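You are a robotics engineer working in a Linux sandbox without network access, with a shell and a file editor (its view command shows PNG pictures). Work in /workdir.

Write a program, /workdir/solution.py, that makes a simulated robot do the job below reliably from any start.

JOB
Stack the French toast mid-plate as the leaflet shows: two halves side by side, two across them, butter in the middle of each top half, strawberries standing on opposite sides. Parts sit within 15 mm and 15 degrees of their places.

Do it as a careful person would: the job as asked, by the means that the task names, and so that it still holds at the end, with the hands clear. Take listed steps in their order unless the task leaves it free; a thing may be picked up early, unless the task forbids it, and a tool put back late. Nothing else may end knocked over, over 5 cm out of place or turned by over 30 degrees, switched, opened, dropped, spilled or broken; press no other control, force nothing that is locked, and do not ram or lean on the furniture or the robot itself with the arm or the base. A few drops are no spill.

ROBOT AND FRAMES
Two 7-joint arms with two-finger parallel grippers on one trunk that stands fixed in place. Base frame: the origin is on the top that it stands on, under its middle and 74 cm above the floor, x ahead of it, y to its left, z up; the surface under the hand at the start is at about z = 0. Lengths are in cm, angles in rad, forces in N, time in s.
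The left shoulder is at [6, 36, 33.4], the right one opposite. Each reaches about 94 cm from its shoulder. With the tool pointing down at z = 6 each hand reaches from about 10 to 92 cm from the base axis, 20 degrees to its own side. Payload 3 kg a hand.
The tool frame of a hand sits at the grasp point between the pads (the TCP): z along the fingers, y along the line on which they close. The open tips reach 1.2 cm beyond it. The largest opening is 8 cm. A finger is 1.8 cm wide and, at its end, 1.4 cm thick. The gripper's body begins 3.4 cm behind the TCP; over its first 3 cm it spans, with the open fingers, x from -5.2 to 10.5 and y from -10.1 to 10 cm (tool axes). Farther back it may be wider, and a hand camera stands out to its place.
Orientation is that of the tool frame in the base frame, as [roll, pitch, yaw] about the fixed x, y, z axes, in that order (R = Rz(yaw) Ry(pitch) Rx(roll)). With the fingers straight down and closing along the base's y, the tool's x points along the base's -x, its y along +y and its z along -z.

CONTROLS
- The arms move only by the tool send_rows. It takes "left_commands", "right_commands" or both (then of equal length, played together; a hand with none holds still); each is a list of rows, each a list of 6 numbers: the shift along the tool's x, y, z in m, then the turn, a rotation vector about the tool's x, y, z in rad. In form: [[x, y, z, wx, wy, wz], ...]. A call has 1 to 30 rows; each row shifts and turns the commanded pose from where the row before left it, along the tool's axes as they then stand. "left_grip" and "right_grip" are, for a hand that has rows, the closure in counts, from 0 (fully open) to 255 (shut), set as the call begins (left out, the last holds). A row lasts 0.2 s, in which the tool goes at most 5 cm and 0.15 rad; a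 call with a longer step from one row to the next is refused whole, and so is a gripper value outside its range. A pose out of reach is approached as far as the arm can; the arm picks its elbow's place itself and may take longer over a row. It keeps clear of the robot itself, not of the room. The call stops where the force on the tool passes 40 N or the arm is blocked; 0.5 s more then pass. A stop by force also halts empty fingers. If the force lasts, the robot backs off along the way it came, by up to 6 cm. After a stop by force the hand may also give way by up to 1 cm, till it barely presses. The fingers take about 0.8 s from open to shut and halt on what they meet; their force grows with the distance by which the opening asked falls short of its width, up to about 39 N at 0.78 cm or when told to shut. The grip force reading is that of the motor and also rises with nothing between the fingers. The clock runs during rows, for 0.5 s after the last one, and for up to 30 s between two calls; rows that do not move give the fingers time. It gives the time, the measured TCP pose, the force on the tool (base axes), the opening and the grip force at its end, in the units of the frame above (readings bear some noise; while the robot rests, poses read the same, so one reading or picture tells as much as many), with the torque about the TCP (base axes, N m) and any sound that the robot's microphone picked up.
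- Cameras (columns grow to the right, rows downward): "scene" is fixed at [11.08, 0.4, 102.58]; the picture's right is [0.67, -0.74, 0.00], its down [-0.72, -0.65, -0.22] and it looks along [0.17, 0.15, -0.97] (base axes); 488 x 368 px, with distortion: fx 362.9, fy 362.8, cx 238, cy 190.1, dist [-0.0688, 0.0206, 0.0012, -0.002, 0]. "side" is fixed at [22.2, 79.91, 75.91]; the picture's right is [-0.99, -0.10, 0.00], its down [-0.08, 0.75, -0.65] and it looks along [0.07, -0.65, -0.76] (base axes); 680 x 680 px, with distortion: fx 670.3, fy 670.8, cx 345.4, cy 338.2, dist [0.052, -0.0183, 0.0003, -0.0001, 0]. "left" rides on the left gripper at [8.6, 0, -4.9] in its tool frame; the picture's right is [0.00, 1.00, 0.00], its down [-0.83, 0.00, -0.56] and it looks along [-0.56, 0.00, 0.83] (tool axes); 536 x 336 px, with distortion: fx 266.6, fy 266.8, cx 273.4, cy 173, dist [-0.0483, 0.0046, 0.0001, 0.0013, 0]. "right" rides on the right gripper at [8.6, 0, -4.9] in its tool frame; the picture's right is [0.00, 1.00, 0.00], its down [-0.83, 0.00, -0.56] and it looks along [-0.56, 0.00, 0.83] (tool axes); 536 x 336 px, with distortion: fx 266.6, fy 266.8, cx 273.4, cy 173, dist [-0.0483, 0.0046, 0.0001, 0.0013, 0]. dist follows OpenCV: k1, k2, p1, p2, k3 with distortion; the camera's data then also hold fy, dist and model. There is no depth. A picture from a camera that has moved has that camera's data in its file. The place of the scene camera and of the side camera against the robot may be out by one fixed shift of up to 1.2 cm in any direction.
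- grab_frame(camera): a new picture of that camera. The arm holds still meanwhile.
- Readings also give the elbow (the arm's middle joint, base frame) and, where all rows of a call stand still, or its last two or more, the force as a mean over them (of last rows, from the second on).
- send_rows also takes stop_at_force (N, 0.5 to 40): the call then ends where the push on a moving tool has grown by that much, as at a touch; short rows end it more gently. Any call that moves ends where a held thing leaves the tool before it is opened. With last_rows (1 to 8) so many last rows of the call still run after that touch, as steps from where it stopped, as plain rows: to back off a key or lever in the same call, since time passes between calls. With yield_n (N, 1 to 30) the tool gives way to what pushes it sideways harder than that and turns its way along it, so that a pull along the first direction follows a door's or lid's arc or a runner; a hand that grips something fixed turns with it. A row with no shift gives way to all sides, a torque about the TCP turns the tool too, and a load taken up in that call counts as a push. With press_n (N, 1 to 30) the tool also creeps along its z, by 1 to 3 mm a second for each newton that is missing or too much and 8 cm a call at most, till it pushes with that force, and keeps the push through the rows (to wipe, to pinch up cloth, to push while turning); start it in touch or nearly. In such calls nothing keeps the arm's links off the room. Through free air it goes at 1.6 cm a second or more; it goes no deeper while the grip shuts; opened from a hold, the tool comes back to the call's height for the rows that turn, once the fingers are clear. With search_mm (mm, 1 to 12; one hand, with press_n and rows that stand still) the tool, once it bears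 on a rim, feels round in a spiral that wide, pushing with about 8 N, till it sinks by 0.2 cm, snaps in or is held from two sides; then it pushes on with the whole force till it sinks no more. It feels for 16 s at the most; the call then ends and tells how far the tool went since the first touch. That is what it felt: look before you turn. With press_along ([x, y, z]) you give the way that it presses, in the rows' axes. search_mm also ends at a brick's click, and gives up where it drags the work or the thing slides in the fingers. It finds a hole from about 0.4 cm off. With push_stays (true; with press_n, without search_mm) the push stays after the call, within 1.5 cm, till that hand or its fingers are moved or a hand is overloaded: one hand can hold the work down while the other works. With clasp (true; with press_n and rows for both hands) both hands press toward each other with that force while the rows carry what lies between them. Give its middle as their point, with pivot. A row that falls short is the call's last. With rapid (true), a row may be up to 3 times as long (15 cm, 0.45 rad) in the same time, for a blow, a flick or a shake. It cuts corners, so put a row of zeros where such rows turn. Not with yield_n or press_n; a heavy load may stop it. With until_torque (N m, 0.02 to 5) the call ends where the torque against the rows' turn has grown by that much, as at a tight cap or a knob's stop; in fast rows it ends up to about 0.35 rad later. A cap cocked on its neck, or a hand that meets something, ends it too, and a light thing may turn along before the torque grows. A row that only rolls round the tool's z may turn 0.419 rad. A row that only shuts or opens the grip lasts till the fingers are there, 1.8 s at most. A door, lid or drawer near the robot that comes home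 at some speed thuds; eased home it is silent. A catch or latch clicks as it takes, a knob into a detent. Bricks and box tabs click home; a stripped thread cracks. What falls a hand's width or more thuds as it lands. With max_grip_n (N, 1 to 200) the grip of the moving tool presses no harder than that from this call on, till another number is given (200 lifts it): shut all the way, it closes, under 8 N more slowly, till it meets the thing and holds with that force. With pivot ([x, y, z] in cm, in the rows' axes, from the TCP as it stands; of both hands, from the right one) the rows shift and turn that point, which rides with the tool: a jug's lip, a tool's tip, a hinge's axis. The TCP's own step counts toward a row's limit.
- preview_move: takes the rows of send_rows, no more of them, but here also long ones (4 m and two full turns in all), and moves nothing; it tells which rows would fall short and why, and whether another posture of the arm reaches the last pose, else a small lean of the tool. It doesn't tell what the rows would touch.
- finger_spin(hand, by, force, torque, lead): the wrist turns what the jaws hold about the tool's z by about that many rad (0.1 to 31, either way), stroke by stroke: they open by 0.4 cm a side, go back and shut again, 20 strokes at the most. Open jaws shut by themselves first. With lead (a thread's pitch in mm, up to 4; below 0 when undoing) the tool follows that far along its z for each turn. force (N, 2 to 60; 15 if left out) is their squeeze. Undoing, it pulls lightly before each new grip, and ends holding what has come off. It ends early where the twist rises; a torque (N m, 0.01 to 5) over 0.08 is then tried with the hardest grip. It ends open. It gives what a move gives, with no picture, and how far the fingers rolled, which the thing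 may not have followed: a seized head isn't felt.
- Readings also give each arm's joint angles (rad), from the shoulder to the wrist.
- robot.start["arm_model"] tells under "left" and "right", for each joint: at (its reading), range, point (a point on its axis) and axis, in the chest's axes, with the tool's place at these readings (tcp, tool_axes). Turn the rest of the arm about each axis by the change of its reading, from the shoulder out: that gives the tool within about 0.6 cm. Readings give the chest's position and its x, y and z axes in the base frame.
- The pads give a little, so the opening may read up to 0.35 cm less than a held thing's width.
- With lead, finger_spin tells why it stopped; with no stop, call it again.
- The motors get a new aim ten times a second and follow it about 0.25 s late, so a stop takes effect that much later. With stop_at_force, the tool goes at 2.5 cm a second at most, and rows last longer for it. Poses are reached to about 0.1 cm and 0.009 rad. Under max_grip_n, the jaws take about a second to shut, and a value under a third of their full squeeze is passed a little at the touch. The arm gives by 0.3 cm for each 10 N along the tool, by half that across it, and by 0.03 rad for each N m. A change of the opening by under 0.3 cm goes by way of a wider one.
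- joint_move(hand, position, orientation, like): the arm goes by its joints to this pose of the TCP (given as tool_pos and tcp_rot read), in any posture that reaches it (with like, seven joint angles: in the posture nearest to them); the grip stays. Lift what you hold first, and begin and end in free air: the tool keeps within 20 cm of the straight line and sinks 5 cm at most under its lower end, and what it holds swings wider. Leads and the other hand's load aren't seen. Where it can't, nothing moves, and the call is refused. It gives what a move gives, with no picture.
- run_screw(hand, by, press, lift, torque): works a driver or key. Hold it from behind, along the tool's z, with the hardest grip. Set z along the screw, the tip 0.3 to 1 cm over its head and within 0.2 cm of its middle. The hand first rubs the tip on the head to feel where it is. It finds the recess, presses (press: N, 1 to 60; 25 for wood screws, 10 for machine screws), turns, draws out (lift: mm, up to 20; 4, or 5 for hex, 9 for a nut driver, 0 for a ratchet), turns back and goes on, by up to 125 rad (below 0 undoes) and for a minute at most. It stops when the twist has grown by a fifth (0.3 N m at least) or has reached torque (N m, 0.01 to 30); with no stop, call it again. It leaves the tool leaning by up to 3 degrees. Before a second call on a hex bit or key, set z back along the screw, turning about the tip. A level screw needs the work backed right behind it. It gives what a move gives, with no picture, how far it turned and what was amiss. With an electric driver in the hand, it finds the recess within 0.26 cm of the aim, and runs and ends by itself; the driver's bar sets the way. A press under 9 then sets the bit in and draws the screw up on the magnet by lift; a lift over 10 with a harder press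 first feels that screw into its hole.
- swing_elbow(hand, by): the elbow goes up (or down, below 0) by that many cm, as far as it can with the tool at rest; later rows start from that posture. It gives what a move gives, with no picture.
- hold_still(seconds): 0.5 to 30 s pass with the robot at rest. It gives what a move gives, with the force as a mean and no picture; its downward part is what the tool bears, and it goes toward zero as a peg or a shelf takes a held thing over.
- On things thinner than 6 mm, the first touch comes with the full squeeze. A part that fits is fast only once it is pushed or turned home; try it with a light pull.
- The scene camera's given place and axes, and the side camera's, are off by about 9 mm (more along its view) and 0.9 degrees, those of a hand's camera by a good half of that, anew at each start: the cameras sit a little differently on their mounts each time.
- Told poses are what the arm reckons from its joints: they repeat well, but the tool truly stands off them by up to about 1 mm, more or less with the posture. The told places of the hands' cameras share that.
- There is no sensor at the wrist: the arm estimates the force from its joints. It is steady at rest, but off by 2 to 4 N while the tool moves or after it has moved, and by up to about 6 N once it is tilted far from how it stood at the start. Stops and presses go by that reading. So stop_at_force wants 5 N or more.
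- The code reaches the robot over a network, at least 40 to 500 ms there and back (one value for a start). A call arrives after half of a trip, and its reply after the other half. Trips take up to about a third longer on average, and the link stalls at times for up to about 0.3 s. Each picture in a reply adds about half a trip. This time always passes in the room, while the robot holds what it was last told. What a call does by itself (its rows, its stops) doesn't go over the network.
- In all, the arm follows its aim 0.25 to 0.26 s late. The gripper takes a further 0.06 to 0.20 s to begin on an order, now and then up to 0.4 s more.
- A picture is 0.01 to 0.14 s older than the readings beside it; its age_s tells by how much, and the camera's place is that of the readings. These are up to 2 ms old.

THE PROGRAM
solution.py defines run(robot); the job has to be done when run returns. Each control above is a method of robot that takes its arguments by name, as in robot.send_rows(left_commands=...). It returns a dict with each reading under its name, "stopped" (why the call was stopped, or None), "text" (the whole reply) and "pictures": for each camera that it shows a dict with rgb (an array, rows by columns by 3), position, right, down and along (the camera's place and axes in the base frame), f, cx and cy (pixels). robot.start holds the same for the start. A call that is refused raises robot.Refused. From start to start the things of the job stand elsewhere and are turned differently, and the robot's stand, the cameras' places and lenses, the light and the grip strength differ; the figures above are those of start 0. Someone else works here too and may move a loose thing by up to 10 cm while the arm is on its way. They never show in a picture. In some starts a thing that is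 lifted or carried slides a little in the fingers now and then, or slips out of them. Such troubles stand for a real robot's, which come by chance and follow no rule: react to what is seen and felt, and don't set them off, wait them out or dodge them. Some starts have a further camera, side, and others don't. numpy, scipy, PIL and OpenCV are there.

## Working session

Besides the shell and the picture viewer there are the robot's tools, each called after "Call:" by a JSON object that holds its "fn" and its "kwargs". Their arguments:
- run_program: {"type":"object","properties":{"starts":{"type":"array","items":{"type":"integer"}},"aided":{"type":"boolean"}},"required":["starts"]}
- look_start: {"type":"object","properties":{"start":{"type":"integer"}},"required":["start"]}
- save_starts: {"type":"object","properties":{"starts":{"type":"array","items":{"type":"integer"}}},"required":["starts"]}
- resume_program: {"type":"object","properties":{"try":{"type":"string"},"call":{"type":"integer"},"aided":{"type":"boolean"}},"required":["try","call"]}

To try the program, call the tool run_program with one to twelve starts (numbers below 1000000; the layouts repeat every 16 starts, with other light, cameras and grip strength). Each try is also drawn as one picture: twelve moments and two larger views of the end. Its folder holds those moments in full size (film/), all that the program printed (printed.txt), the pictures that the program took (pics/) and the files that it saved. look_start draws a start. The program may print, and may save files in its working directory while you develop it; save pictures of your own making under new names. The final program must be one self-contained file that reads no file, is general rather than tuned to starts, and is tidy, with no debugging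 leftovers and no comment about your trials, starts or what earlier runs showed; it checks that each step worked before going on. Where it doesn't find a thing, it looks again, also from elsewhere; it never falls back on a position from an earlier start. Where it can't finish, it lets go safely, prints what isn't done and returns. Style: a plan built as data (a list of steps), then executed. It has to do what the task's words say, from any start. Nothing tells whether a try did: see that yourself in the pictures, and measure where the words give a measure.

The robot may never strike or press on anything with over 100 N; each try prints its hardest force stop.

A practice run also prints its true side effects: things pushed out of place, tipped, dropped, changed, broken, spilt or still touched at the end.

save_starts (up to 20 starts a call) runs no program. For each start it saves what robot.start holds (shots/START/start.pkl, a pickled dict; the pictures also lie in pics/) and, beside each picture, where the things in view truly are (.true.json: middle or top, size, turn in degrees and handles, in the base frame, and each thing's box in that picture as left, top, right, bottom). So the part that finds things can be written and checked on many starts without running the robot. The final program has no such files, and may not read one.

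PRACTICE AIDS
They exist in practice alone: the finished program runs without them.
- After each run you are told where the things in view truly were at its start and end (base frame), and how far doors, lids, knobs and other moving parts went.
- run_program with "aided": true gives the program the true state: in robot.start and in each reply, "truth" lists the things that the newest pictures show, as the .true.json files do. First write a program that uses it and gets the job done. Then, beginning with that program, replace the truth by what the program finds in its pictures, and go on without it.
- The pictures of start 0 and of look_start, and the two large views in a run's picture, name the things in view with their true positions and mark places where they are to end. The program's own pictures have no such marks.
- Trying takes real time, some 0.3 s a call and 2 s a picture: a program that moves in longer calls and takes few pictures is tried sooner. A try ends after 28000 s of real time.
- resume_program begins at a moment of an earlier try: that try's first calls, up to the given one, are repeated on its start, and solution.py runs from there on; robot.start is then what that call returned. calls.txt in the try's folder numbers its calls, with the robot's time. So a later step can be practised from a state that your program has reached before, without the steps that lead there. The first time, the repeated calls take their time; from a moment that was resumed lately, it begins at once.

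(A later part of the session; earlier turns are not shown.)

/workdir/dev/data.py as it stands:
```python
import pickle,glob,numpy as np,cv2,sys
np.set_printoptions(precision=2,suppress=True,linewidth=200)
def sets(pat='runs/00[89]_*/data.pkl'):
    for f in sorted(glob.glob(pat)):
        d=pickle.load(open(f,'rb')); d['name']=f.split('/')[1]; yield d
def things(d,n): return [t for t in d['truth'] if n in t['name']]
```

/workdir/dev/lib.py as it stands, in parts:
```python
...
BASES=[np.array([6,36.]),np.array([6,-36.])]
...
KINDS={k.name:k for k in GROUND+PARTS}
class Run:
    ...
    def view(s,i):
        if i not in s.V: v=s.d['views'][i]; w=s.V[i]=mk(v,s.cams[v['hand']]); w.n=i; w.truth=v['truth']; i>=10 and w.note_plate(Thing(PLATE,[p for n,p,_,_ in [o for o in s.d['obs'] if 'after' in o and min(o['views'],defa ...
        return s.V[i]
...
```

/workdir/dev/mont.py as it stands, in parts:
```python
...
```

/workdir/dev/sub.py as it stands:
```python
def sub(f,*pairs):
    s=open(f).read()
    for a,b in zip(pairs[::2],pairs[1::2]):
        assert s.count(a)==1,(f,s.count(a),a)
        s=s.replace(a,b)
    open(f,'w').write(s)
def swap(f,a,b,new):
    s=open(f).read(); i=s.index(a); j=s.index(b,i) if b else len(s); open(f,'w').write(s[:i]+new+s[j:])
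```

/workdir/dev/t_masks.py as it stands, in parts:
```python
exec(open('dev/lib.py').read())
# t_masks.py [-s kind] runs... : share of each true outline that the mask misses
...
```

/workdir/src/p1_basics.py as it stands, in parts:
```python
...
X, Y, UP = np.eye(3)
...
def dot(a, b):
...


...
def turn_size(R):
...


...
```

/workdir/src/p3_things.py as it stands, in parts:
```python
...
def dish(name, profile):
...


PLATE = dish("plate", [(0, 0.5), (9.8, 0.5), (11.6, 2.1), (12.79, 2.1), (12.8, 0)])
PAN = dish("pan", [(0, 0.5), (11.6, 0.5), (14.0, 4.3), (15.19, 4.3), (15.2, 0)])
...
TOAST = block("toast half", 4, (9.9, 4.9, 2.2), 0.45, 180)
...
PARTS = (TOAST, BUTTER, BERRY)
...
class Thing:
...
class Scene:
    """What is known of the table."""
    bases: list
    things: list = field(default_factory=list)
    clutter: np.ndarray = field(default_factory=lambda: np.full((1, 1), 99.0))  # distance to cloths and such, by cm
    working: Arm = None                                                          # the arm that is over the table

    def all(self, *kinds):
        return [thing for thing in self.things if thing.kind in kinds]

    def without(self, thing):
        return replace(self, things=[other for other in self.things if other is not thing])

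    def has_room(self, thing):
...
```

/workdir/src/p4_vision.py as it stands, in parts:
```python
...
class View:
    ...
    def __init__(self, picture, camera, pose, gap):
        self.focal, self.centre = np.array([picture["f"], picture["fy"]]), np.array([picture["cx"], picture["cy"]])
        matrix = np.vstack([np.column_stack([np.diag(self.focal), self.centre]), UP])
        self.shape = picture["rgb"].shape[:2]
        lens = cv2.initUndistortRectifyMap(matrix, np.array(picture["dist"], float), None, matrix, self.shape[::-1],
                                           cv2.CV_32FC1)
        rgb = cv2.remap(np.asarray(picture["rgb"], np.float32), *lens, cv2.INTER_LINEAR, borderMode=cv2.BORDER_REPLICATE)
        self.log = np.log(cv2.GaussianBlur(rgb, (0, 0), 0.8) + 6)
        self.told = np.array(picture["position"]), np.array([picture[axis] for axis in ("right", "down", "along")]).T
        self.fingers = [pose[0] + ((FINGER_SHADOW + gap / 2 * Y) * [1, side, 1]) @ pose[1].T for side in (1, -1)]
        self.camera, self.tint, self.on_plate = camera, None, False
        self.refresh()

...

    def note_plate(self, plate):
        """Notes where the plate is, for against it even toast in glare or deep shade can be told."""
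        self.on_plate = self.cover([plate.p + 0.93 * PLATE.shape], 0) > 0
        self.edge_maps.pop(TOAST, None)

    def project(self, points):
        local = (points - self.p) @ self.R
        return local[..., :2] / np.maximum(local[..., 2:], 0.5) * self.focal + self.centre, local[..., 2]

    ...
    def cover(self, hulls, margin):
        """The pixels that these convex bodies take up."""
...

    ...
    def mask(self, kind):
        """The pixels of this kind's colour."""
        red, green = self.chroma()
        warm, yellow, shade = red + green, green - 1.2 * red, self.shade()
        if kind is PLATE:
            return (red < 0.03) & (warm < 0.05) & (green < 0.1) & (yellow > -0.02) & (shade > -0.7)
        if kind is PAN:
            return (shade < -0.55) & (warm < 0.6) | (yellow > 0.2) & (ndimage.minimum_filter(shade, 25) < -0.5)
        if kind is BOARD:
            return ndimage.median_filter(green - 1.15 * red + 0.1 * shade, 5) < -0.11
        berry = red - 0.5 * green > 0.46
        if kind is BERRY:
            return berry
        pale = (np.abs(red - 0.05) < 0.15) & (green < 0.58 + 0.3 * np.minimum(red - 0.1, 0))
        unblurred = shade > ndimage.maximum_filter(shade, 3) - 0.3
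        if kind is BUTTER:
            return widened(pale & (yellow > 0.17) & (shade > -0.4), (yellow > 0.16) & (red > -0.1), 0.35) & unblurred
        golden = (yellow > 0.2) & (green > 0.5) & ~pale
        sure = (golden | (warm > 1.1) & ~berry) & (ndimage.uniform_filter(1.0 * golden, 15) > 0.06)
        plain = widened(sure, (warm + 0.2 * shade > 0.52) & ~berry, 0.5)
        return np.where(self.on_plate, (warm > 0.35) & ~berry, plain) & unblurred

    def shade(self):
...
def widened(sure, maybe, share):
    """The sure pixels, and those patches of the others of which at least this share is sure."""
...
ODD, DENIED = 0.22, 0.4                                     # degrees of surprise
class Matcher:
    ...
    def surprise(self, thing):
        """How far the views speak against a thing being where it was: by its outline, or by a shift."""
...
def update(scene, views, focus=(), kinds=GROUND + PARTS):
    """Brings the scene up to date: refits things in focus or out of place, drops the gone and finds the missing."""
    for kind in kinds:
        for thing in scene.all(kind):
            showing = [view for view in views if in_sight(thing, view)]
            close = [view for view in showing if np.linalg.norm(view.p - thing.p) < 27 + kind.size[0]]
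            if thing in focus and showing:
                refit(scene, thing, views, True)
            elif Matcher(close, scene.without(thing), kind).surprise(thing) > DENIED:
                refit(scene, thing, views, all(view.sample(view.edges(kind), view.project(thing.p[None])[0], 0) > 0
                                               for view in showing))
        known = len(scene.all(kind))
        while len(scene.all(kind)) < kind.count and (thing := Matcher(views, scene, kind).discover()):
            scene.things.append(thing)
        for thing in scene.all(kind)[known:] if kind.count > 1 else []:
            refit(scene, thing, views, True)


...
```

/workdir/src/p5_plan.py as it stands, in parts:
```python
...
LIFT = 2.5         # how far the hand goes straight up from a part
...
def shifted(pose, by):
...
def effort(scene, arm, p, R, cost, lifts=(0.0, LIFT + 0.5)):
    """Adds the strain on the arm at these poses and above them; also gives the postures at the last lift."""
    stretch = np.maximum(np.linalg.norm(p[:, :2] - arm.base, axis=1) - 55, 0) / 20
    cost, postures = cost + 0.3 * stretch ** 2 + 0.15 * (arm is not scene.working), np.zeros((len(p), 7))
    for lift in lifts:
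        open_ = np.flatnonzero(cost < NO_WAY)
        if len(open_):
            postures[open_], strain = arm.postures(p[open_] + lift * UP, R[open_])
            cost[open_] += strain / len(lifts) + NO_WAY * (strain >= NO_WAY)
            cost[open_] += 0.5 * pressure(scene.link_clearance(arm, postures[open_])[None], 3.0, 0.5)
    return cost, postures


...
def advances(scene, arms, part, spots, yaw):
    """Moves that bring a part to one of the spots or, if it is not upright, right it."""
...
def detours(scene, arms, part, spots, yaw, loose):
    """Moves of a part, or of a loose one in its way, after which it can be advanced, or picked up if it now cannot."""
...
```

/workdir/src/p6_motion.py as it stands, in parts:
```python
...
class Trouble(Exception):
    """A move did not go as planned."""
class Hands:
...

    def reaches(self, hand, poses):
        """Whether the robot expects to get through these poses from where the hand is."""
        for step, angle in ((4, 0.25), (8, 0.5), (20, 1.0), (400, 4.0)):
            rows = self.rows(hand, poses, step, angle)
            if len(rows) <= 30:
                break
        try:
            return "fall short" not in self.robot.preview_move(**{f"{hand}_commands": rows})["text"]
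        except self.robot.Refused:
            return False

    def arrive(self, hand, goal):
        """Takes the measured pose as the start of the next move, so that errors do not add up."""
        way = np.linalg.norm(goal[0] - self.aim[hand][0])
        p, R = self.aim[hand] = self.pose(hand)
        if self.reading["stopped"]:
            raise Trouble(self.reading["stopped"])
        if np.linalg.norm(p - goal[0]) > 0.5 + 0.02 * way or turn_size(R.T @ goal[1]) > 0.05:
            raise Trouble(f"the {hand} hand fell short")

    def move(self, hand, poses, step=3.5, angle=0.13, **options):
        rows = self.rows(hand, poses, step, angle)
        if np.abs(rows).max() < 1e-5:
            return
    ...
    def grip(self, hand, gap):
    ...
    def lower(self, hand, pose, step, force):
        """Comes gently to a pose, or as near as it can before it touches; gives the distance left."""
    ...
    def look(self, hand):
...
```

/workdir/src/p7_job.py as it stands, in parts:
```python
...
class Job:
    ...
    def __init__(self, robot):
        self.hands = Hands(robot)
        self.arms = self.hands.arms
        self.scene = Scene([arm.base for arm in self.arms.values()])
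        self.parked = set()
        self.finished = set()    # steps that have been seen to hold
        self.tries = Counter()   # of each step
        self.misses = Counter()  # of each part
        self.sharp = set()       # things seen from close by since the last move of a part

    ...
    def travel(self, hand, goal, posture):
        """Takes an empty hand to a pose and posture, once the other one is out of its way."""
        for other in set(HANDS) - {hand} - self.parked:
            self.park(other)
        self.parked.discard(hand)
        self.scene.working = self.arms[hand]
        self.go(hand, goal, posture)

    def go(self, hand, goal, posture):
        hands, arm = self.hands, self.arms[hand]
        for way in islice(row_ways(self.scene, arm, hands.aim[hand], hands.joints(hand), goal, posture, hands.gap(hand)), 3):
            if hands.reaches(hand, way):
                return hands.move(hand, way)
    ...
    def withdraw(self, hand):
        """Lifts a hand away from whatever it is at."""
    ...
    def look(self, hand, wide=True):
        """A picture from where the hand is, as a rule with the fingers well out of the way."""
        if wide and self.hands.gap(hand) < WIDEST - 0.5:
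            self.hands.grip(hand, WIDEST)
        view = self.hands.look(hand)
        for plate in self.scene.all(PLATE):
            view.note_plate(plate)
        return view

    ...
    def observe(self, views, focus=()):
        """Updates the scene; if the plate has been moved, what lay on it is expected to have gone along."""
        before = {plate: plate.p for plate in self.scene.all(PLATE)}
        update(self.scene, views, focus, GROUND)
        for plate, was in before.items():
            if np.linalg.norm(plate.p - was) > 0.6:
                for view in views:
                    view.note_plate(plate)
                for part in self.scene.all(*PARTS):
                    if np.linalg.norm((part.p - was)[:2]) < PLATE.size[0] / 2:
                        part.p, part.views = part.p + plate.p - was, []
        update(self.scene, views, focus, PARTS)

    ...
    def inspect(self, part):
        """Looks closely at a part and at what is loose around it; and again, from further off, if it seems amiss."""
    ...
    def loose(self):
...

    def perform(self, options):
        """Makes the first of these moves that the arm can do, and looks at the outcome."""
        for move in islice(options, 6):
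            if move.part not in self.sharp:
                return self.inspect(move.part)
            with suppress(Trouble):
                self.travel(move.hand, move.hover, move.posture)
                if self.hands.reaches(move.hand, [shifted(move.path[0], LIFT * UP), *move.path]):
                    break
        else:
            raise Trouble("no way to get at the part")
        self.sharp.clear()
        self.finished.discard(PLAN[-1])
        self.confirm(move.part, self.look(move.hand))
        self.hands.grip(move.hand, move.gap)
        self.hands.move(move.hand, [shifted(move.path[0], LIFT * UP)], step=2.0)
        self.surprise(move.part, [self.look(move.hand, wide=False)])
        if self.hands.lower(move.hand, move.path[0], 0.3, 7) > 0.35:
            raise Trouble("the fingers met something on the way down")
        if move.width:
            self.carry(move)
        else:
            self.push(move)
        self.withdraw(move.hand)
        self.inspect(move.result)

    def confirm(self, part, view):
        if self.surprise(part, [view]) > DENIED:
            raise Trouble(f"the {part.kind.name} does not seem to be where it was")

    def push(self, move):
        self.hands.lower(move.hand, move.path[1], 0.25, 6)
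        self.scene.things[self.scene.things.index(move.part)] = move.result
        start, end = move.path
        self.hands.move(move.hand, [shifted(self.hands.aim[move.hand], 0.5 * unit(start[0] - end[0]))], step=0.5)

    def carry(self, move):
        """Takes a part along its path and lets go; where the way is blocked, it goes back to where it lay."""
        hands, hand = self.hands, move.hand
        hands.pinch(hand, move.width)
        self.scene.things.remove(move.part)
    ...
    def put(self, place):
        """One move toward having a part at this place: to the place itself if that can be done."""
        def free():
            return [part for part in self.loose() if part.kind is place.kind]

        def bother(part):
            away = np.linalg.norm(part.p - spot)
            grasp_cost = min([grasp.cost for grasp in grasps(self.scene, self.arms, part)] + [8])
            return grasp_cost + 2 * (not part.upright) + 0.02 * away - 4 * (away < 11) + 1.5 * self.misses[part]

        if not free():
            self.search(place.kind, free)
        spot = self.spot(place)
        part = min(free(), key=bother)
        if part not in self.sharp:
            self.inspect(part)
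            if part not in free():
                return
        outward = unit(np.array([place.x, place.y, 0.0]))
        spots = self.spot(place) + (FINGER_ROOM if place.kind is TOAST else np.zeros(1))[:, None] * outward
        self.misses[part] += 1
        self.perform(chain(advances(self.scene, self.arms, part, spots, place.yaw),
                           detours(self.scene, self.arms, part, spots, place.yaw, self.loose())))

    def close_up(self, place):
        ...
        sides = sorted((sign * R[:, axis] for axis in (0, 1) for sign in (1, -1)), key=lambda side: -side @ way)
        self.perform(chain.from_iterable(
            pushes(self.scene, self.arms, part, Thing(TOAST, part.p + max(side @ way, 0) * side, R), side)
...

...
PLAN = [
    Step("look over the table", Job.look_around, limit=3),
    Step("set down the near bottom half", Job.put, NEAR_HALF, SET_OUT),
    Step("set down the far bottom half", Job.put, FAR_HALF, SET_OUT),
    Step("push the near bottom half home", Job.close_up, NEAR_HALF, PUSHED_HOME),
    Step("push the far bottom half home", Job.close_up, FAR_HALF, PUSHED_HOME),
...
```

View /workdir/t.png

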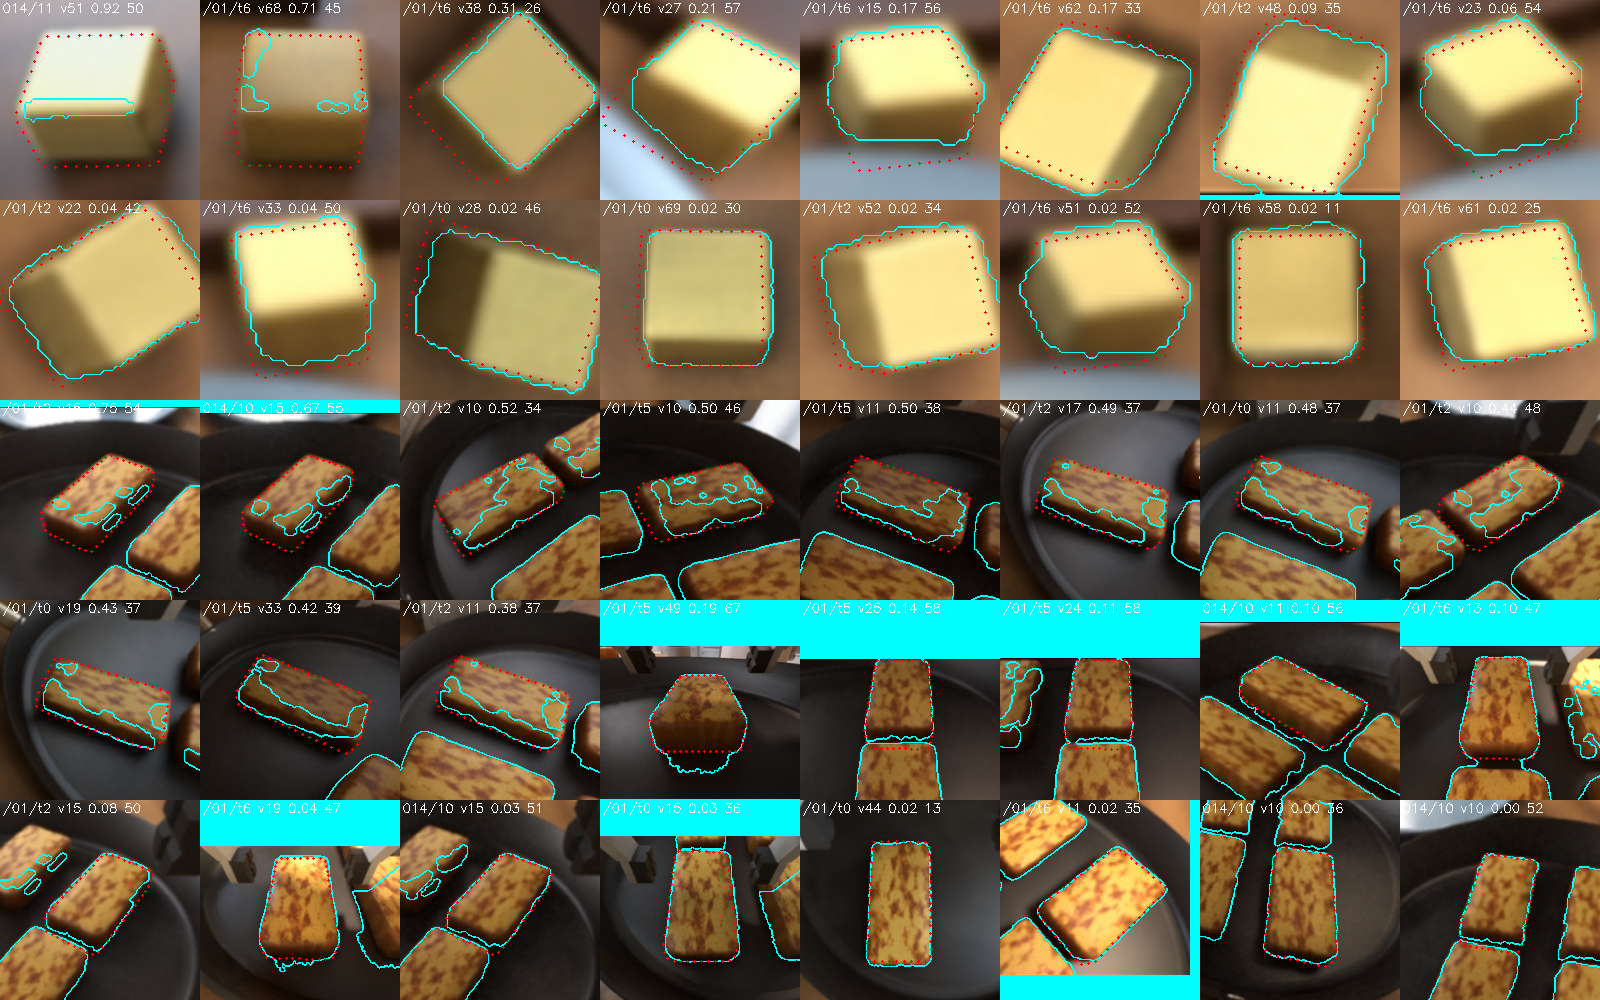

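```bash
cd /workdir && python3 - <<'P'
exec(open('dev/sub.py').read())
swap('src/p4_vision.py','    def note_plate(self','    def project(self','''    def note_dishes(self, scene):
        """Notes where the plate and the pan are, for against them even toast in glare or deep shade can be told."""
        self.on_dish = self.cover([dish.p + 0.92 * dish.kind.shape for dish in scene.all(PLATE, PAN)], 0) > 0
        self.edge_maps.pop(TOAST, None)

''')
sub('src/p4_vision.py','self.on_plate = camera, None, False','self.on_dish = camera, None, False',
'''        plain = widened(sure, (warm + 0.2 * shade > 0.52) & ~berry, 0.5)
        return np.where(self.on_plate, (warm > 0.35) & ~berry, plain) & unblurred
''','''        maybe = (warm + 0.2 * shade > np.where(self.on_dish, T1, 0.52)) & ~berry
        return np.where(self.on_dish, maybe, widened(sure, maybe, 0.5)) & unblurred
''',
'''    for kind in kinds:
        for thing in scene.all(kind):
''','''    for kind in kinds:
        for view in views if kind is TOAST else []:
            view.note_dishes(scene)
        for thing in scene.all(kind):
''')
s=open('dev/lib.py').read()
i=s.index('i>=10 and w.note_plate'); j=s.index('\n',i)
s=s[:i]+"w.note_dishes(Scene(BASES,[Thing(KINDS[n],p,R) for n,p,R,_ in [o for o in s.d['obs'] if 'after' in o and min(o['views'],default=0)<=i][-1]['after']]))"+s[j:]
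open('dev/lib.py','w').write(s)
P
for t in 0.28 0.36 0.44 0.52; do sed -i "s/np.where(self.on_dish, [T0-9.]*, 0.52)/np.where(self.on_dish, $t, 0.52)/" src/p4_vision.py; echo $t; python3 dev/t_masks.py 01[45] | grep toast; done
```

```text
0.28
toast        n 253 bad mean 0.106 >0.2: 53 >0.4: 27 cost 0.372 | steep n 58 bad 0.073 max 0.46
toast/plate  n 432 bad mean 0.012 >0.2: 7 >0.4: 1 cost 0.261 | steep n 195 bad 0.010 max 0.27
0.36
toast        n 253 bad mean 0.029 >0.2: 14 >0.4: 3 cost 0.283 | steep n 58 bad 0.018 max 0.35
toast/plate  n 432 bad mean 0.013 >0.2: 3 >0.4: 1 cost 0.255 | steep n 195 bad 0.007 max 0.24
0.44
toast        n 253 bad mean 0.008 >0.2: 2 >0.4: 0 cost 0.241 | steep n 58 bad 0.002 max 0.04
toast/plate  n 432 bad mean 0.016 >0.2: 6 >0.4: 1 cost 0.260 | steep n 195 bad 0.004 max 0.21
0.52
toast        n 253 bad mean 0.004 >0.2: 0 >0.4: 0 cost 0.223 | steep n 58 bad 0.000 max 0.02
toast/plate  n 432 bad mean 0.029 >0.2: 20 >0.4: 5 cost 0.281 | steep n 195 bad 0.011 max 0.41
```

```bash
cd /workdir && python3 - <<'P'
exec(open('dev/sub.py').read())
sub('src/p4_vision.py',
'''        self.on_dish = self.cover([dish.p + 0.92 * dish.kind.shape for dish in scene.all(PLATE, PAN)], 0) > 0
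''','''        self.on_plate, self.in_pan = (self.cover([dish.p + 0.92 * kind.shape for dish in scene.all(kind)], 0) > 0
                                      for kind in (PLATE, PAN))
''','self.camera, self.tint, self.on_dish = camera, None, False','self.camera, self.tint = camera, None\n        self.on_plate = self.in_pan = False',
'''        maybe = (warm + 0.2 * shade > np.where(self.on_dish, 0.52, 0.52)) & ~berry
        return np.where(self.on_dish, maybe, widened(sure, maybe, 0.5)) & unblurred
''','''        maybe = (warm + 0.2 * shade > 0.52) & ~berry
        return (widened(sure, maybe, 0.5) | self.in_pan & maybe | self.on_plate & (warm > 0.35) & ~berry) & unblurred
''')
sub('src/p3_things.py','''    working: Arm = None  ''','''    balks: list = field(default_factory=list)                                    # (arm, pose) that the robot declined
    working: Arm = None  ''')
sub('src/p5_plan.py','''    cost, postures = cost + 0.3 * stretch ** 2 + 0.15 * (arm is not scene.working), np.zeros((len(p), 7))
''','''    crossing = np.clip(-0.1 * np.sign(arm.base[1]) * p[:, 1] - 0.4, 0, 1.5) * np.clip(2.6 - 0.1 * p[:, 0], 0, 1)
    cost = cost + 0.3 * stretch ** 2 + 0.8 * crossing + 0.15 * (arm is not scene.working)
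    for at, facing in (pose for balked, pose in scene.balks if balked is arm):
        cost += 2.5 * np.exp(-dot(p - at, p - at) / 18 ** 2 - turn_size(R @ facing.T) ** 2)
    postures = np.zeros((len(p), 7))
''')
swap('src/p6_motion.py','    def reaches(self','    def arrive(self','''    def reaches(self, hand, poses):
        """Whether the robot expects to get through these poses from where the hand is."""
        for step, angle in ((4, 0.25), (8, 0.5), (20, 1.0), (400, 4.0)):
            rows = self.rows(hand, poses, step, angle)
            if len(rows) <= 30:
                break
        try:
            answer = self.robot.preview_move(**{f"{hand}_commands": rows})["text"]
        except self.robot.Refused:
            return False
        if "no clear posture" in answer:
            raise Trouble(f"the {hand} hand cannot get there in any way")
        return "fall short" not in answer

''')
sub('src/p6_motion.py','''        way = np.linalg.norm(goal[0] - self.aim[hand][0])
        p, R = self.aim[hand] = self.pose(hand)
        if self.reading["stopped"]:
            raise Trouble(self.reading["stopped"])
''','''        way, stopped = np.linalg.norm(goal[0] - self.aim[hand][0]), self.reading["stopped"]
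        if stopped and hand in self.shut:
            self.wait()
        p, R = self.aim[hand] = self.pose(hand)
        if stopped:
            raise Trouble(stopped)
''','''        if self.reading["stopped"]:
            self.reading = self.robot.hold_still(seconds=1.5)
            self.aim[hand] = self.pose(hand)
''','''        if self.reading["stopped"]:
            self.wait()
            self.aim[hand] = self.pose(hand)

    def wait(self):
        """Gives the fingers time to come to rest."""
        self.reading = self.robot.hold_still(seconds=1.5)
''')
sub('src/p7_job.py','''        for plate in self.scene.all(PLATE):
            view.note_plate(plate)
''','''        view.note_dishes(self.scene)
''','''            if np.linalg.norm(plate.p - was) > 0.6:
                for view in views:
                    view.note_plate(plate)
                for part in self.scene.all(*PARTS):
                    if np.linalg.norm((part.p - was)[:2]) < PLATE.size[0] / 2:
                        part.p, part.views = part.p + plate.p - was, []
''','''            for part in self.scene.all(*PARTS) if np.linalg.norm(plate.p - was) > 0.6 else []:
                if np.linalg.norm((part.p - was)[:2]) < PLATE.size[0] / 2:
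                    part.p, part.views = part.p + plate.p - was, []
''','''        self.sharp = set()  ''','''        self.alarm = 0 * UP      # where a part last seemed to have left its place
        self.sharp = set()  ''',
'''        self.scene.working = self.arms[hand]
        self.go(hand, goal, posture)
''','''        self.scene.working = self.arms[hand]
        try:
            self.go(hand, goal, posture)
        except Trouble:
            self.scene.balks.append((self.arms[hand], goal))
            raise
''')
swap('src/p7_job.py','    def perform(self','    def push(self','''    def perform(self, options):
        """Makes the best move that the arm can do, and looks at the outcome; options gives the moves, best first."""
        for _ in range(5):
            move = next(options(), None)
            if move is None:
                break
            if move.part not in self.sharp:
                return self.inspect(move.part)
            if self.get_ready(move):
                return self.make(move)
        raise Trouble("no way to get at the part")

    def get_ready(self, move):
        """Brings the hand over the part; false if the robot does not expect to manage the move."""
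        with suppress(Trouble):
            self.travel(move.hand, move.hover, move.posture)
            if self.hands.reaches(move.hand, [shifted(move.path[0], LIFT * UP), *move.path]):
                return True
        self.scene.balks += [(self.arms[move.hand], pose) for pose in (move.path[0], move.path[-1])]
        return False

    def make(self, move):
        self.sharp.clear()
        self.finished.discard(PLAN[-1])
        self.confirm(move.part, self.look(move.hand))
        self.hands.grip(move.hand, move.gap)
        self.hands.move(move.hand, [shifted(move.path[0], LIFT * UP)], step=2.0)
        self.confirm(move.part, self.look(move.hand, wide=False))
        if self.hands.lower(move.hand, move.path[0], 0.3, 7) > 0.35:
            raise Trouble("the fingers met something on the way down")
        if move.width:
            self.carry(move)
        else:
            self.push(move)
        self.withdraw(move.hand)
        self.inspect(move.result)

    def confirm(self, part, view):
        """Makes sure that a part is still in place, unless a closer look has already refuted such a doubt."""
        if self.surprise(part, [view]) > DENIED and np.linalg.norm(part.p - self.alarm) > 0.4:
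            self.alarm = part.p
            raise Trouble(f"the {part.kind.name} does not seem to be where it was")

''')
sub('src/p7_job.py','''        self.perform(chain(advances(self.scene, self.arms, part, spots, place.yaw),
                           detours(self.scene, self.arms, part, spots, place.yaw, self.loose())))
''','''        self.perform(lambda: chain(advances(self.scene, self.arms, part, spots, place.yaw),
                                   detours(self.scene, self.arms, part, spots, place.yaw, self.loose())))
''','self.perform(chain.from_iterable(','self.perform(lambda: chain.from_iterable(')
P
./build.sh debug; python3 dev/t_masks.py 01[45]
```

```text
1733 lines
butte        n 88 bad mean 0.032 >0.2: 4 >0.4: 2 cost 0.320 | steep n 15 bad 0.003 max 0.02
butte/plate  n 82 bad mean 0.007 >0.2: 0 >0.4: 0 cost 0.276 | steep n 34 bad 0.002 max 0.06
straw        n 128 bad mean 0.005 >0.2: 0 >0.4: 0 cost 0.274 | steep n 34 bad 0.001 max 0.02
straw/plate  n 49 bad mean 0.025 >0.2: 0 >0.4: 0 cost 0.292 | steep n 18 bad 0.017 max 0.19
toast        n 253 bad mean 0.004 >0.2: 0 >0.4: 0 cost 0.223 | steep n 58 bad 0.000 max 0.02
toast/plate  n 432 bad mean 0.007 >0.2: 2 >0.4: 1 cost 0.231 | steep n 195 bad 0.004 max 0.13
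```

Call:
{"fn": "run_program", "kwargs": {"starts": [1,3,4,9,12,13], "aided": true}}

```text
start 1: the program ran to its end; ended at 635 s after 426 calls; force stops 0; side effects: none; picture: runs/016_start1/film.png
truly, at the start (base frame, cm): breakfast plate middle [30.5, 4.1, 1.1], turned -94.0 degrees; french toast half middle [36.9, 40.9, 1.6], turned -136.0 degrees; french toast half middle [34.1, 27.5, 1.6], turned -136.0 degrees; butter piece middle [23.1, -13.0, 1.5], turned -176.0 degrees; hulled strawberry middle [32.3, -19.5, 3.0], turned 95.0 degrees; french toast half middle [28.7, 33.3, 1.6], turned -138.0 degrees; french toast half middle [42.3, 35.1, 1.6], turned -139.0 degrees; butter piece middle [15.0, -21.4, 0.8], turned -160.0 degrees; hulled strawberry middle [34.8, -29.6, 1.8], turned -118.0 degrees; serving leaflet middle [62.1, 16.9, 13.3], turned -90.0 degrees; orange napkin middle [52.0, -18.6, 0.7], its own corners [[38.8, -22.6, 0.1], [64.5, -23.5, 0.1], [65.1, -10.2, 0.1], [38.9, -12.8, 0.1]], 46% lying open; large skillet middle [41.7, 39.9, 3.6], turned -137.0 degrees; striped towel middle [50.9, -42.3, 0.5], its own corners [[43.3, -28.0, 0.1], [42.4, -56.3, 0.1], [62.6, -56.4, 0.1], [60.4, -27.9, 0.1]], 48% lying open; garnish board middle [26.2, -23.0, 0.6], turned 0.0 degrees
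truly, at the end (base frame, cm): breakfast plate middle [30.5, 4.1, 1.1], turned -94.0 degrees; french toast half middle [30.3, 1.5, 3.8], turned 180.0 degrees; french toast half middle [33.1, 4.1, 1.6], turned -90.0 degrees; butter piece middle [30.4, 6.8, 5.7], turned 0.0 degrees; hulled strawberry middle [30.4, -3.7, 2.3], turned -29.0 degrees; french toast half middle [30.5, 6.9, 3.8], turned 180.0 degrees; french toast half middle [27.7, 4.0, 1.6], turned -90.0 degrees; butter piece middle [30.4, 1.4, 5.7], turned 180.0 degrees; hulled strawberry middle [30.4, 12.0, 2.3], turned -34.0 degrees; folded yellow t-shirt middle [41.5, -75.5, 3.1], turned -89.0 degrees; folded yellow t-shirt middle [42.5, -75.1, 1.0], turned -91.0 degrees; teal t-shirt middle [13.9, -75.9, 3.3], its own corners (two of the hem, then the upper outer ends) [[18.4, -75.3, 0.3], [14.3, -74.7, 0.1], [9.2, -68.7, 0.1], [15.8, -86.1, 0.1]], the middle of its top edge [8.5, -77.3, 0.7], 21% lying open; large skillet middle [41.7, 39.9, 3.6], turned -137.0 degrees; striped towel middle [50.9, -42.3, 0.5], its own corners [[43.3, -28.0, 0.1], [42.4, -56.3, 0.1], [62.6, -56.4, 0.1], [60.4, -27.9, 0.1]], 48% lying open
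Could not set down the left top half: the toast half does not seem to be where it was

start 3: the program ran to its end; ended at 805 s after 474 calls; force stops 0; side effects: none; picture: runs/016_start3/film.png
truly, at the start (base frame, cm): breakfast plate middle [30.0, 11.2, 1.1], turned -92.0 degrees; french toast half middle [36.5, 50.7, 1.6], turned -133.0 degrees; french toast half middle [34.3, 37.1, 1.6], turned -134.0 degrees; butter piece middle [13.1, -1.9, 0.8], turned -33.0 degrees; hulled strawberry middle [15.2, -15.2, 1.8], turned 122.0 degrees; french toast half middle [28.6, 42.8, 1.6], turned -136.0 degrees; french toast half middle [42.2, 45.0, 1.6], turned -137.0 degrees; butter piece middle [18.5, -8.7, 1.7], turned -131.0 degrees; hulled strawberry middle [24.1, -25.4, 1.3], turned -147.0 degrees; orange napkin middle [52.0, -8.6, 0.7], its own corners [[38.8, -12.5, 0.1], [64.5, -13.5, 0.1], [65.1, -0.2, 0.1], [38.9, -2.7, 0.1]], 46% lying open; large skillet middle [41.3, 49.9, 3.6], turned -135.0 degrees; serving leaflet middle [62.3, 24.5, 13.3], turned -89.0 degrees; striped towel middle [50.9, -32.3, 0.5], its own corners [[43.3, -18.0, 0.1], [42.4, -46.3, 0.1], [62.6, -46.4, 0.1], [60.4, -17.9, 0.1]], 48% lying open; garnish board middle [26.2, -13.0, 0.6], turned 0.0 degrees
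truly, at the end (base frame, cm): breakfast plate middle [30.0, 11.2, 1.1], turned -92.0 degrees; french toast half middle [32.7, 11.3, 1.6], turned -90.0 degrees; french toast half middle [29.9, 8.6, 3.8], turned 180.0 degrees; butter piece middle [29.9, 8.5, 5.7], turned 0.0 degrees; hulled strawberry middle [29.8, 3.6, 2.3], turned -1.0 degrees; french toast half middle [30.0, 14.0, 3.8], turned 180.0 degrees; french toast half middle [27.2, 11.2, 1.6], turned -90.0 degrees; butter piece middle [29.8, 13.9, 5.7], turned 0.0 degrees; hulled strawberry middle [29.9, 18.9, 2.3], turned -7.0 degrees; folded yellow t-shirt middle [41.5, -65.5, 3.1], turned -89.0 degrees; folded yellow t-shirt middle [42.5, -65.0, 1.0], turned -91.0 degrees; teal t-shirt middle [13.9, -65.9, 3.3], its own corners (two of the hem, then the upper outer ends) [[18.4, -65.3, 0.3], [14.3, -64.6, 0.1], [9.2, -58.7, 0.1], [15.8, -76.1, 0.1]], the middle of its top edge [8.5, -67.3, 0.7], 21% lying open; large skillet middle [41.3, 49.9, 3.6], turned -135.0 degrees
Could not lay butter on the left top half: stopped in row 5 (right hand): the held thing left the tool; the commanded pose is now the measured one

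start 4: the program ran to its end; ended at 764 s after 465 calls; force stops 0; side effects: none; picture: runs/016_start4/film.png
truly, at the start (base frame, cm): breakfast plate middle [27.1, 5.5, 1.1], turned -98.0 degrees; french toast half middle [36.5, 40.7, 1.6], turned -133.0 degrees; french toast half middle [34.3, 27.1, 1.6], turned -134.0 degrees; butter piece middle [35.1, -25.0, 0.8], turned -135.0 degrees; hulled strawberry middle [13.6, -21.7, 1.8], turned 14.0 degrees; french toast half middle [28.6, 32.8, 1.6], turned -136.0 degrees; french toast half middle [42.2, 35.0, 1.6], turned -137.0 degrees; butter piece middle [29.5, -12.2, 0.8], turned -177.0 degrees; hulled strawberry middle [16.1, -18.6, 1.3], turned 87.0 degrees; orange napkin middle [52.0, -18.6, 0.7], its own corners [[38.8, -22.5, 0.1], [64.5, -23.5, 0.1], [65.1, -10.2, 0.1], [38.9, -12.7, 0.1]], 46% lying open; large skillet middle [41.3, 39.9, 3.6], turned -135.0 degrees; serving leaflet middle [62.4, 14.2, 13.3], turned -93.0 degrees; striped towel middle [50.9, -42.3, 0.5], its own corners [[43.3, -28.0, 0.1], [42.4, -56.3, 0.1], [62.6, -56.4, 0.1], [60.4, -27.9, 0.1]], 48% lying open; garnish board middle [26.2, -23.0, 0.6], turned 0.0 degrees
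truly, at the end (base frame, cm): breakfast plate middle [27.1, 5.5, 1.1], turned -98.0 degrees; french toast half middle [27.0, 2.8, 3.8], turned -180.0 degrees; french toast half middle [29.7, 5.5, 1.6], turned -90.0 degrees; butter piece middle [27.2, 8.1, 5.7], turned -180.0 degrees; hulled strawberry middle [27.0, -2.3, 2.3], turned -89.0 degrees; french toast half middle [27.2, 8.2, 3.8], turned -180.0 degrees; french toast half middle [24.3, 5.6, 1.6], turned -90.0 degrees; butter piece middle [27.1, 2.8, 5.7], turned 180.0 degrees; hulled strawberry middle [27.1, 13.4, 2.3], turned 87.0 degrees; folded yellow t-shirt middle [41.5, -75.5, 3.1], turned -89.0 degrees; folded yellow t-shirt middle [42.5, -75.0, 1.0], turned -91.0 degrees; teal t-shirt middle [13.9, -75.9, 3.3], its own corners (two of the hem, then the upper outer ends) [[18.4, -75.3, 0.3], [14.3, -74.6, 0.1], [9.2, -68.7, 0.1], [15.8, -86.1, 0.1]], the middle of its top edge [8.5, -77.3, 0.7], 21% lying open; large skillet middle [41.3, 39.9, 3.6], turned -135.0 degrees; striped towel middle [50.9, -42.3, 0.5], its own corners [[43.3, -28.0, 0.1], [42.4, -56.3, 0.1], [62.6, -56.4, 0.1], [60.4, -27.9, 0.1]], 48% lying open
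Could not set down the far bottom half: stopped in row 8 (left hand): the held thing left the tool; the commanded pose is now the measured one

start 9: the program ran to its end; ended at 699 s after 356 calls; force stops 0; side effects: none; picture: runs/016_start9/film.png
truly, at the start (base frame, cm): breakfast plate middle [32.2, 0.3, 1.1], turned -87.0 degrees; french toast half middle [36.5, 35.7, 1.6], turned -134.0 degrees; french toast half middle [34.3, 22.1, 1.6], turned -134.0 degrees; butter piece middle [16.6, -32.7, 1.3], turned -92.0 degrees; hulled strawberry middle [21.9, -27.6, 3.0], turned 75.0 degrees; french toast half middle [28.6, 27.8, 1.6], turned -136.0 degrees; french toast half middle [42.2, 30.0, 1.6], turned -137.0 degrees; butter piece middle [32.5, -26.1, 2.0], turned 85.0 degrees; hulled strawberry middle [13.5, -7.1, 1.8], turned 53.0 degrees; serving leaflet middle [62.3, 8.2, 13.3], turned -92.0 degrees; large skillet middle [41.4, 34.9, 3.6], turned -135.0 degrees; orange napkin middle [52.0, -23.6, 0.7], its own corners [[38.8, -27.6, 0.1], [64.5, -28.5, 0.1], [65.1, -15.2, 0.1], [38.9, -17.8, 0.1]], 46% lying open
truly, at the end (base frame, cm): breakfast plate middle [32.2, 0.3, 1.1], turned -87.0 degrees; french toast half middle [32.3, 3.0, 3.8], turned -180.0 degrees; french toast half middle [29.5, 0.5, 1.6], turned -90.0 degrees; butter piece middle [16.6, -32.7, 1.3], turned -92.0 degrees; hulled strawberry middle [24.6, -20.5, 3.0], turned 75.0 degrees; french toast half middle [32.2, -2.4, 3.8], turned -180.0 degrees; french toast half middle [34.9, 0.5, 1.6], turned -90.0 degrees; butter piece middle [32.1, -2.4, 5.7], turned 90.0 degrees; hulled strawberry middle [13.5, -7.1, 1.8], turned 53.0 degrees;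 folded yellow t-shirt middle [41.5, -80.5, 3.1], turned -89.0 degrees; folded yellow t-shirt middle [42.5, -80.1, 1.0], turned -91.0 degrees; teal t-shirt middle [13.9, -80.9, 3.3], its own corners (two of the hem, then the upper outer ends) [[18.4, -80.3, 0.3], [14.3, -79.7, 0.1], [9.2, -73.7, 0.1], [15.8, -91.1, 0.1]], the middle of its top edge [8.5, -82.3, 0.7], 21% lying open; striped towel middle [50.9, -47.3, 0.5], its own corners [[43.3, -33.0, 0.1], [42.4, -61.3, 0.1], [62.6, -61.4, 0.1], [60.4, -32.9, 0.1]], 48% lying open; large skillet middle [41.4, 34.9, 3.6], turned -135.0 degrees
Could not lay butter on the left top half: no way to get at the part
Could not lay butter on the left top half: no way to get at the part
Could not lay butter on the left top half: no way to get at the part
Could not lay butter on the left top half: no way to get at the part
Could not lay butter on the left top half: no way to get at the part
Could not lay butter on the left top half: no way to get at the part
Could not lay butter on the left top half: no way to get at the part
Could not lay butter on the left top half: no way to get at the part
Could not lay butter on the left top half: no way to get at the part
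Could not lay butter on the left top half: no way to get at the part
Could not lay butter on the left top half: no way to get at the part
Could not lay butter on the left top half: no way to get at the part
Not done: lay butter on the left top half; stand a strawberry on the right; stand a strawberry on the left; check the finished plate

start 12: the program ran to its end; ended at 1334 s after 613 calls; force stops 0; side effects: none; picture: runs/016_start12/film.png
truly, at the start (base frame, cm): breakfast plate middle [31.8, -16.4, 1.1], turned -90.0 degrees; french toast half middle [36.5, 20.7, 1.6], turned -133.0 degrees; french toast half middle [34.3, 7.1, 1.6], turned -134.0 degrees; butter piece middle [17.4, -50.9, 0.8], turned -134.0 degrees; hulled strawberry middle [24.4, -30.8, 1.3], turned 180.0 degrees; french toast half middle [28.6, 12.8, 1.6], turned -136.0 degrees; french toast half middle [42.2, 15.0, 1.6], turned -137.0 degrees; butter piece middle [14.8, -26.8, 0.8], turned 2.0 degrees; hulled strawberry middle [32.1, -40.3, 3.0], turned 176.0 degrees; serving leaflet middle [62.0, -6.4, 13.3], turned -92.0 degrees; orange napkin middle [52.0, -38.6, 0.7], its own corners [[38.8, -42.5, 0.1], [64.5, -43.5, 0.1], [65.1, -30.2, 0.1], [38.9, -32.7, 0.1]], 46% lying open; striped towel middle [51.0, -62.3, 0.5], its own corners [[43.3, -48.0, 0.1], [42.4, -76.3, 0.1], [62.6, -76.4, 0.1], [60.4, -47.9, 0.1]], 48% lying open; large skillet middle [41.4, 19.9, 3.6], turned -135.0 degrees; garnish board middle [26.2, -43.0, 0.6], turned 0.0 degrees
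truly, at the end (base frame, cm): breakfast plate middle [31.8, -16.4, 1.1], turned -90.0 degrees; french toast half middle [31.9, -13.7, 3.8], turned 180.0 degrees; french toast half middle [29.1, -16.4, 1.6], turned -90.0 degrees; butter piece middle [31.9, -19.1, 5.7], turned 0.0 degrees; hulled strawberry middle [24.4, -30.8, 1.3], turned 180.0 degrees; french toast half middle [34.5, -16.4, 1.6], turned -90.0 degrees; french toast half middle [31.7, -19.1, 3.8], turned -180.0 degrees; butter piece middle [14.8, -26.8, 0.8], turned 2.0 degrees; hulled strawberry middle [32.1, -40.3, 3.0], turned 176.0 degrees; striped towel middle [51.0, -62.3, 0.5], its own corners [[43.3, -48.0, 0.1], [42.4, -76.3, 0.1], [62.6, -76.4, 0.1], [60.4, -47.9, 0.1]], 48% lying open; garnish board middle [26.3, -43.0, 0.6], turned 0.0 degrees
Could not lay butter on the left top half: no way to get at the part
Could not lay butter on the left top half: no way to get at the part
Could not lay butter on the left top half: no way to get at the part
Could not lay butter on the left top half: no way to get at the part
Could not lay butter on the left top half: no way to get at the part
Could not lay butter on the left top half: no way to get at the part
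Could not lay butter on the left top half: no way to get at the part
Could not lay butter on the left top half: no way to get at the part
Could not lay butter on the left top half: no way to get at the part
Could not lay butter on the left top half: no way to get at the part
Could not lay butter on the left top half: no way to get at the part
Could not lay butter on the left top half: no way to get at the part
Could not lay butter on the left top half: no way to get at the part
Could not lay butter on the left top half: no way to get at the part
Not done: lay butter on the left top half; stand a strawberry on the right; stand a strawberry on the left; check the finished plate

start 13: the program ran to its end; ended at 756 s after 435 calls; force stops 0; side effects: none; picture: runs/016_start13/film.png
truly, at the start (base frame, cm): breakfast plate middle [31.2, -16.2, 1.1], turned -94.0 degrees; french toast half middle [36.5, 20.7, 1.6], turned -133.0 degrees; french toast half middle [34.3, 7.1, 1.6], turned -134.0 degrees; butter piece middle [17.6, -49.3, 1.3], turned 98.0 degrees; hulled strawberry middle [22.7, -55.6, 1.3], turned 42.0 degrees; french toast half middle [19.4, 7.5, 1.1], turned -56.0 degrees; french toast half middle [42.2, 15.0, 1.6], turned -137.0 degrees; butter piece middle [15.6, -53.8, 0.8], turned 89.0 degrees; hulled strawberry middle [32.3, -34.8, 3.0], turned -49.0 degrees; serving leaflet middle [62.2, -6.0, 13.3], turned -92.0 degrees; teal t-shirt middle [13.9, -95.9, 3.3], its own corners (two of the hem, then the upper outer ends) [[18.4, -95.3, 0.3], [14.3, -94.6, 0.1], [9.2, -88.7, 0.1], [15.9, -106.1, 0.1]], the middle of its top edge [8.5, -97.3, 0.7], 21% lying open; large skillet middle [41.4, 19.9, 3.6], turned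 -135.0 degrees; folded yellow t-shirt middle [41.5, -95.5, 3.1], turned -89.0 degrees; folded yellow t-shirt middle [42.5, -95.0, 1.0], turned -91.0 degrees
truly, at the end (base frame, cm): breakfast plate middle [31.2, -16.2, 1.1], turned -94.0 degrees; french toast half middle [31.3, -18.9, 3.8], turned 180.0 degrees; french toast half middle [28.5, -16.0, 1.6], turned -89.0 degrees; butter piece middle [31.8, -13.5, 5.7], turned 89.0 degrees; hulled strawberry middle [31.2, -8.3, 2.3], turned 178.0 degrees; french toast half middle [31.1, -13.4, 3.8], turned -180.0 degrees; french toast half middle [34.0, -16.0, 1.6], turned -90.0 degrees; butter piece middle [31.2, -19.0, 5.7], turned -90.0 degrees; hulled strawberry middle [31.3, -24.0, 2.3], turned -155.0 degrees; striped towel middle [51.0, -62.3, 0.5], its own corners [[43.3, -48.0, 0.1], [42.4, -76.3, 0.1], [62.6, -76.4, 0.1], [60.4, -47.9, 0.1]], 48% lying open; garnish board middle [26.2, -43.0, 0.6], turned 0.0 degrees
```

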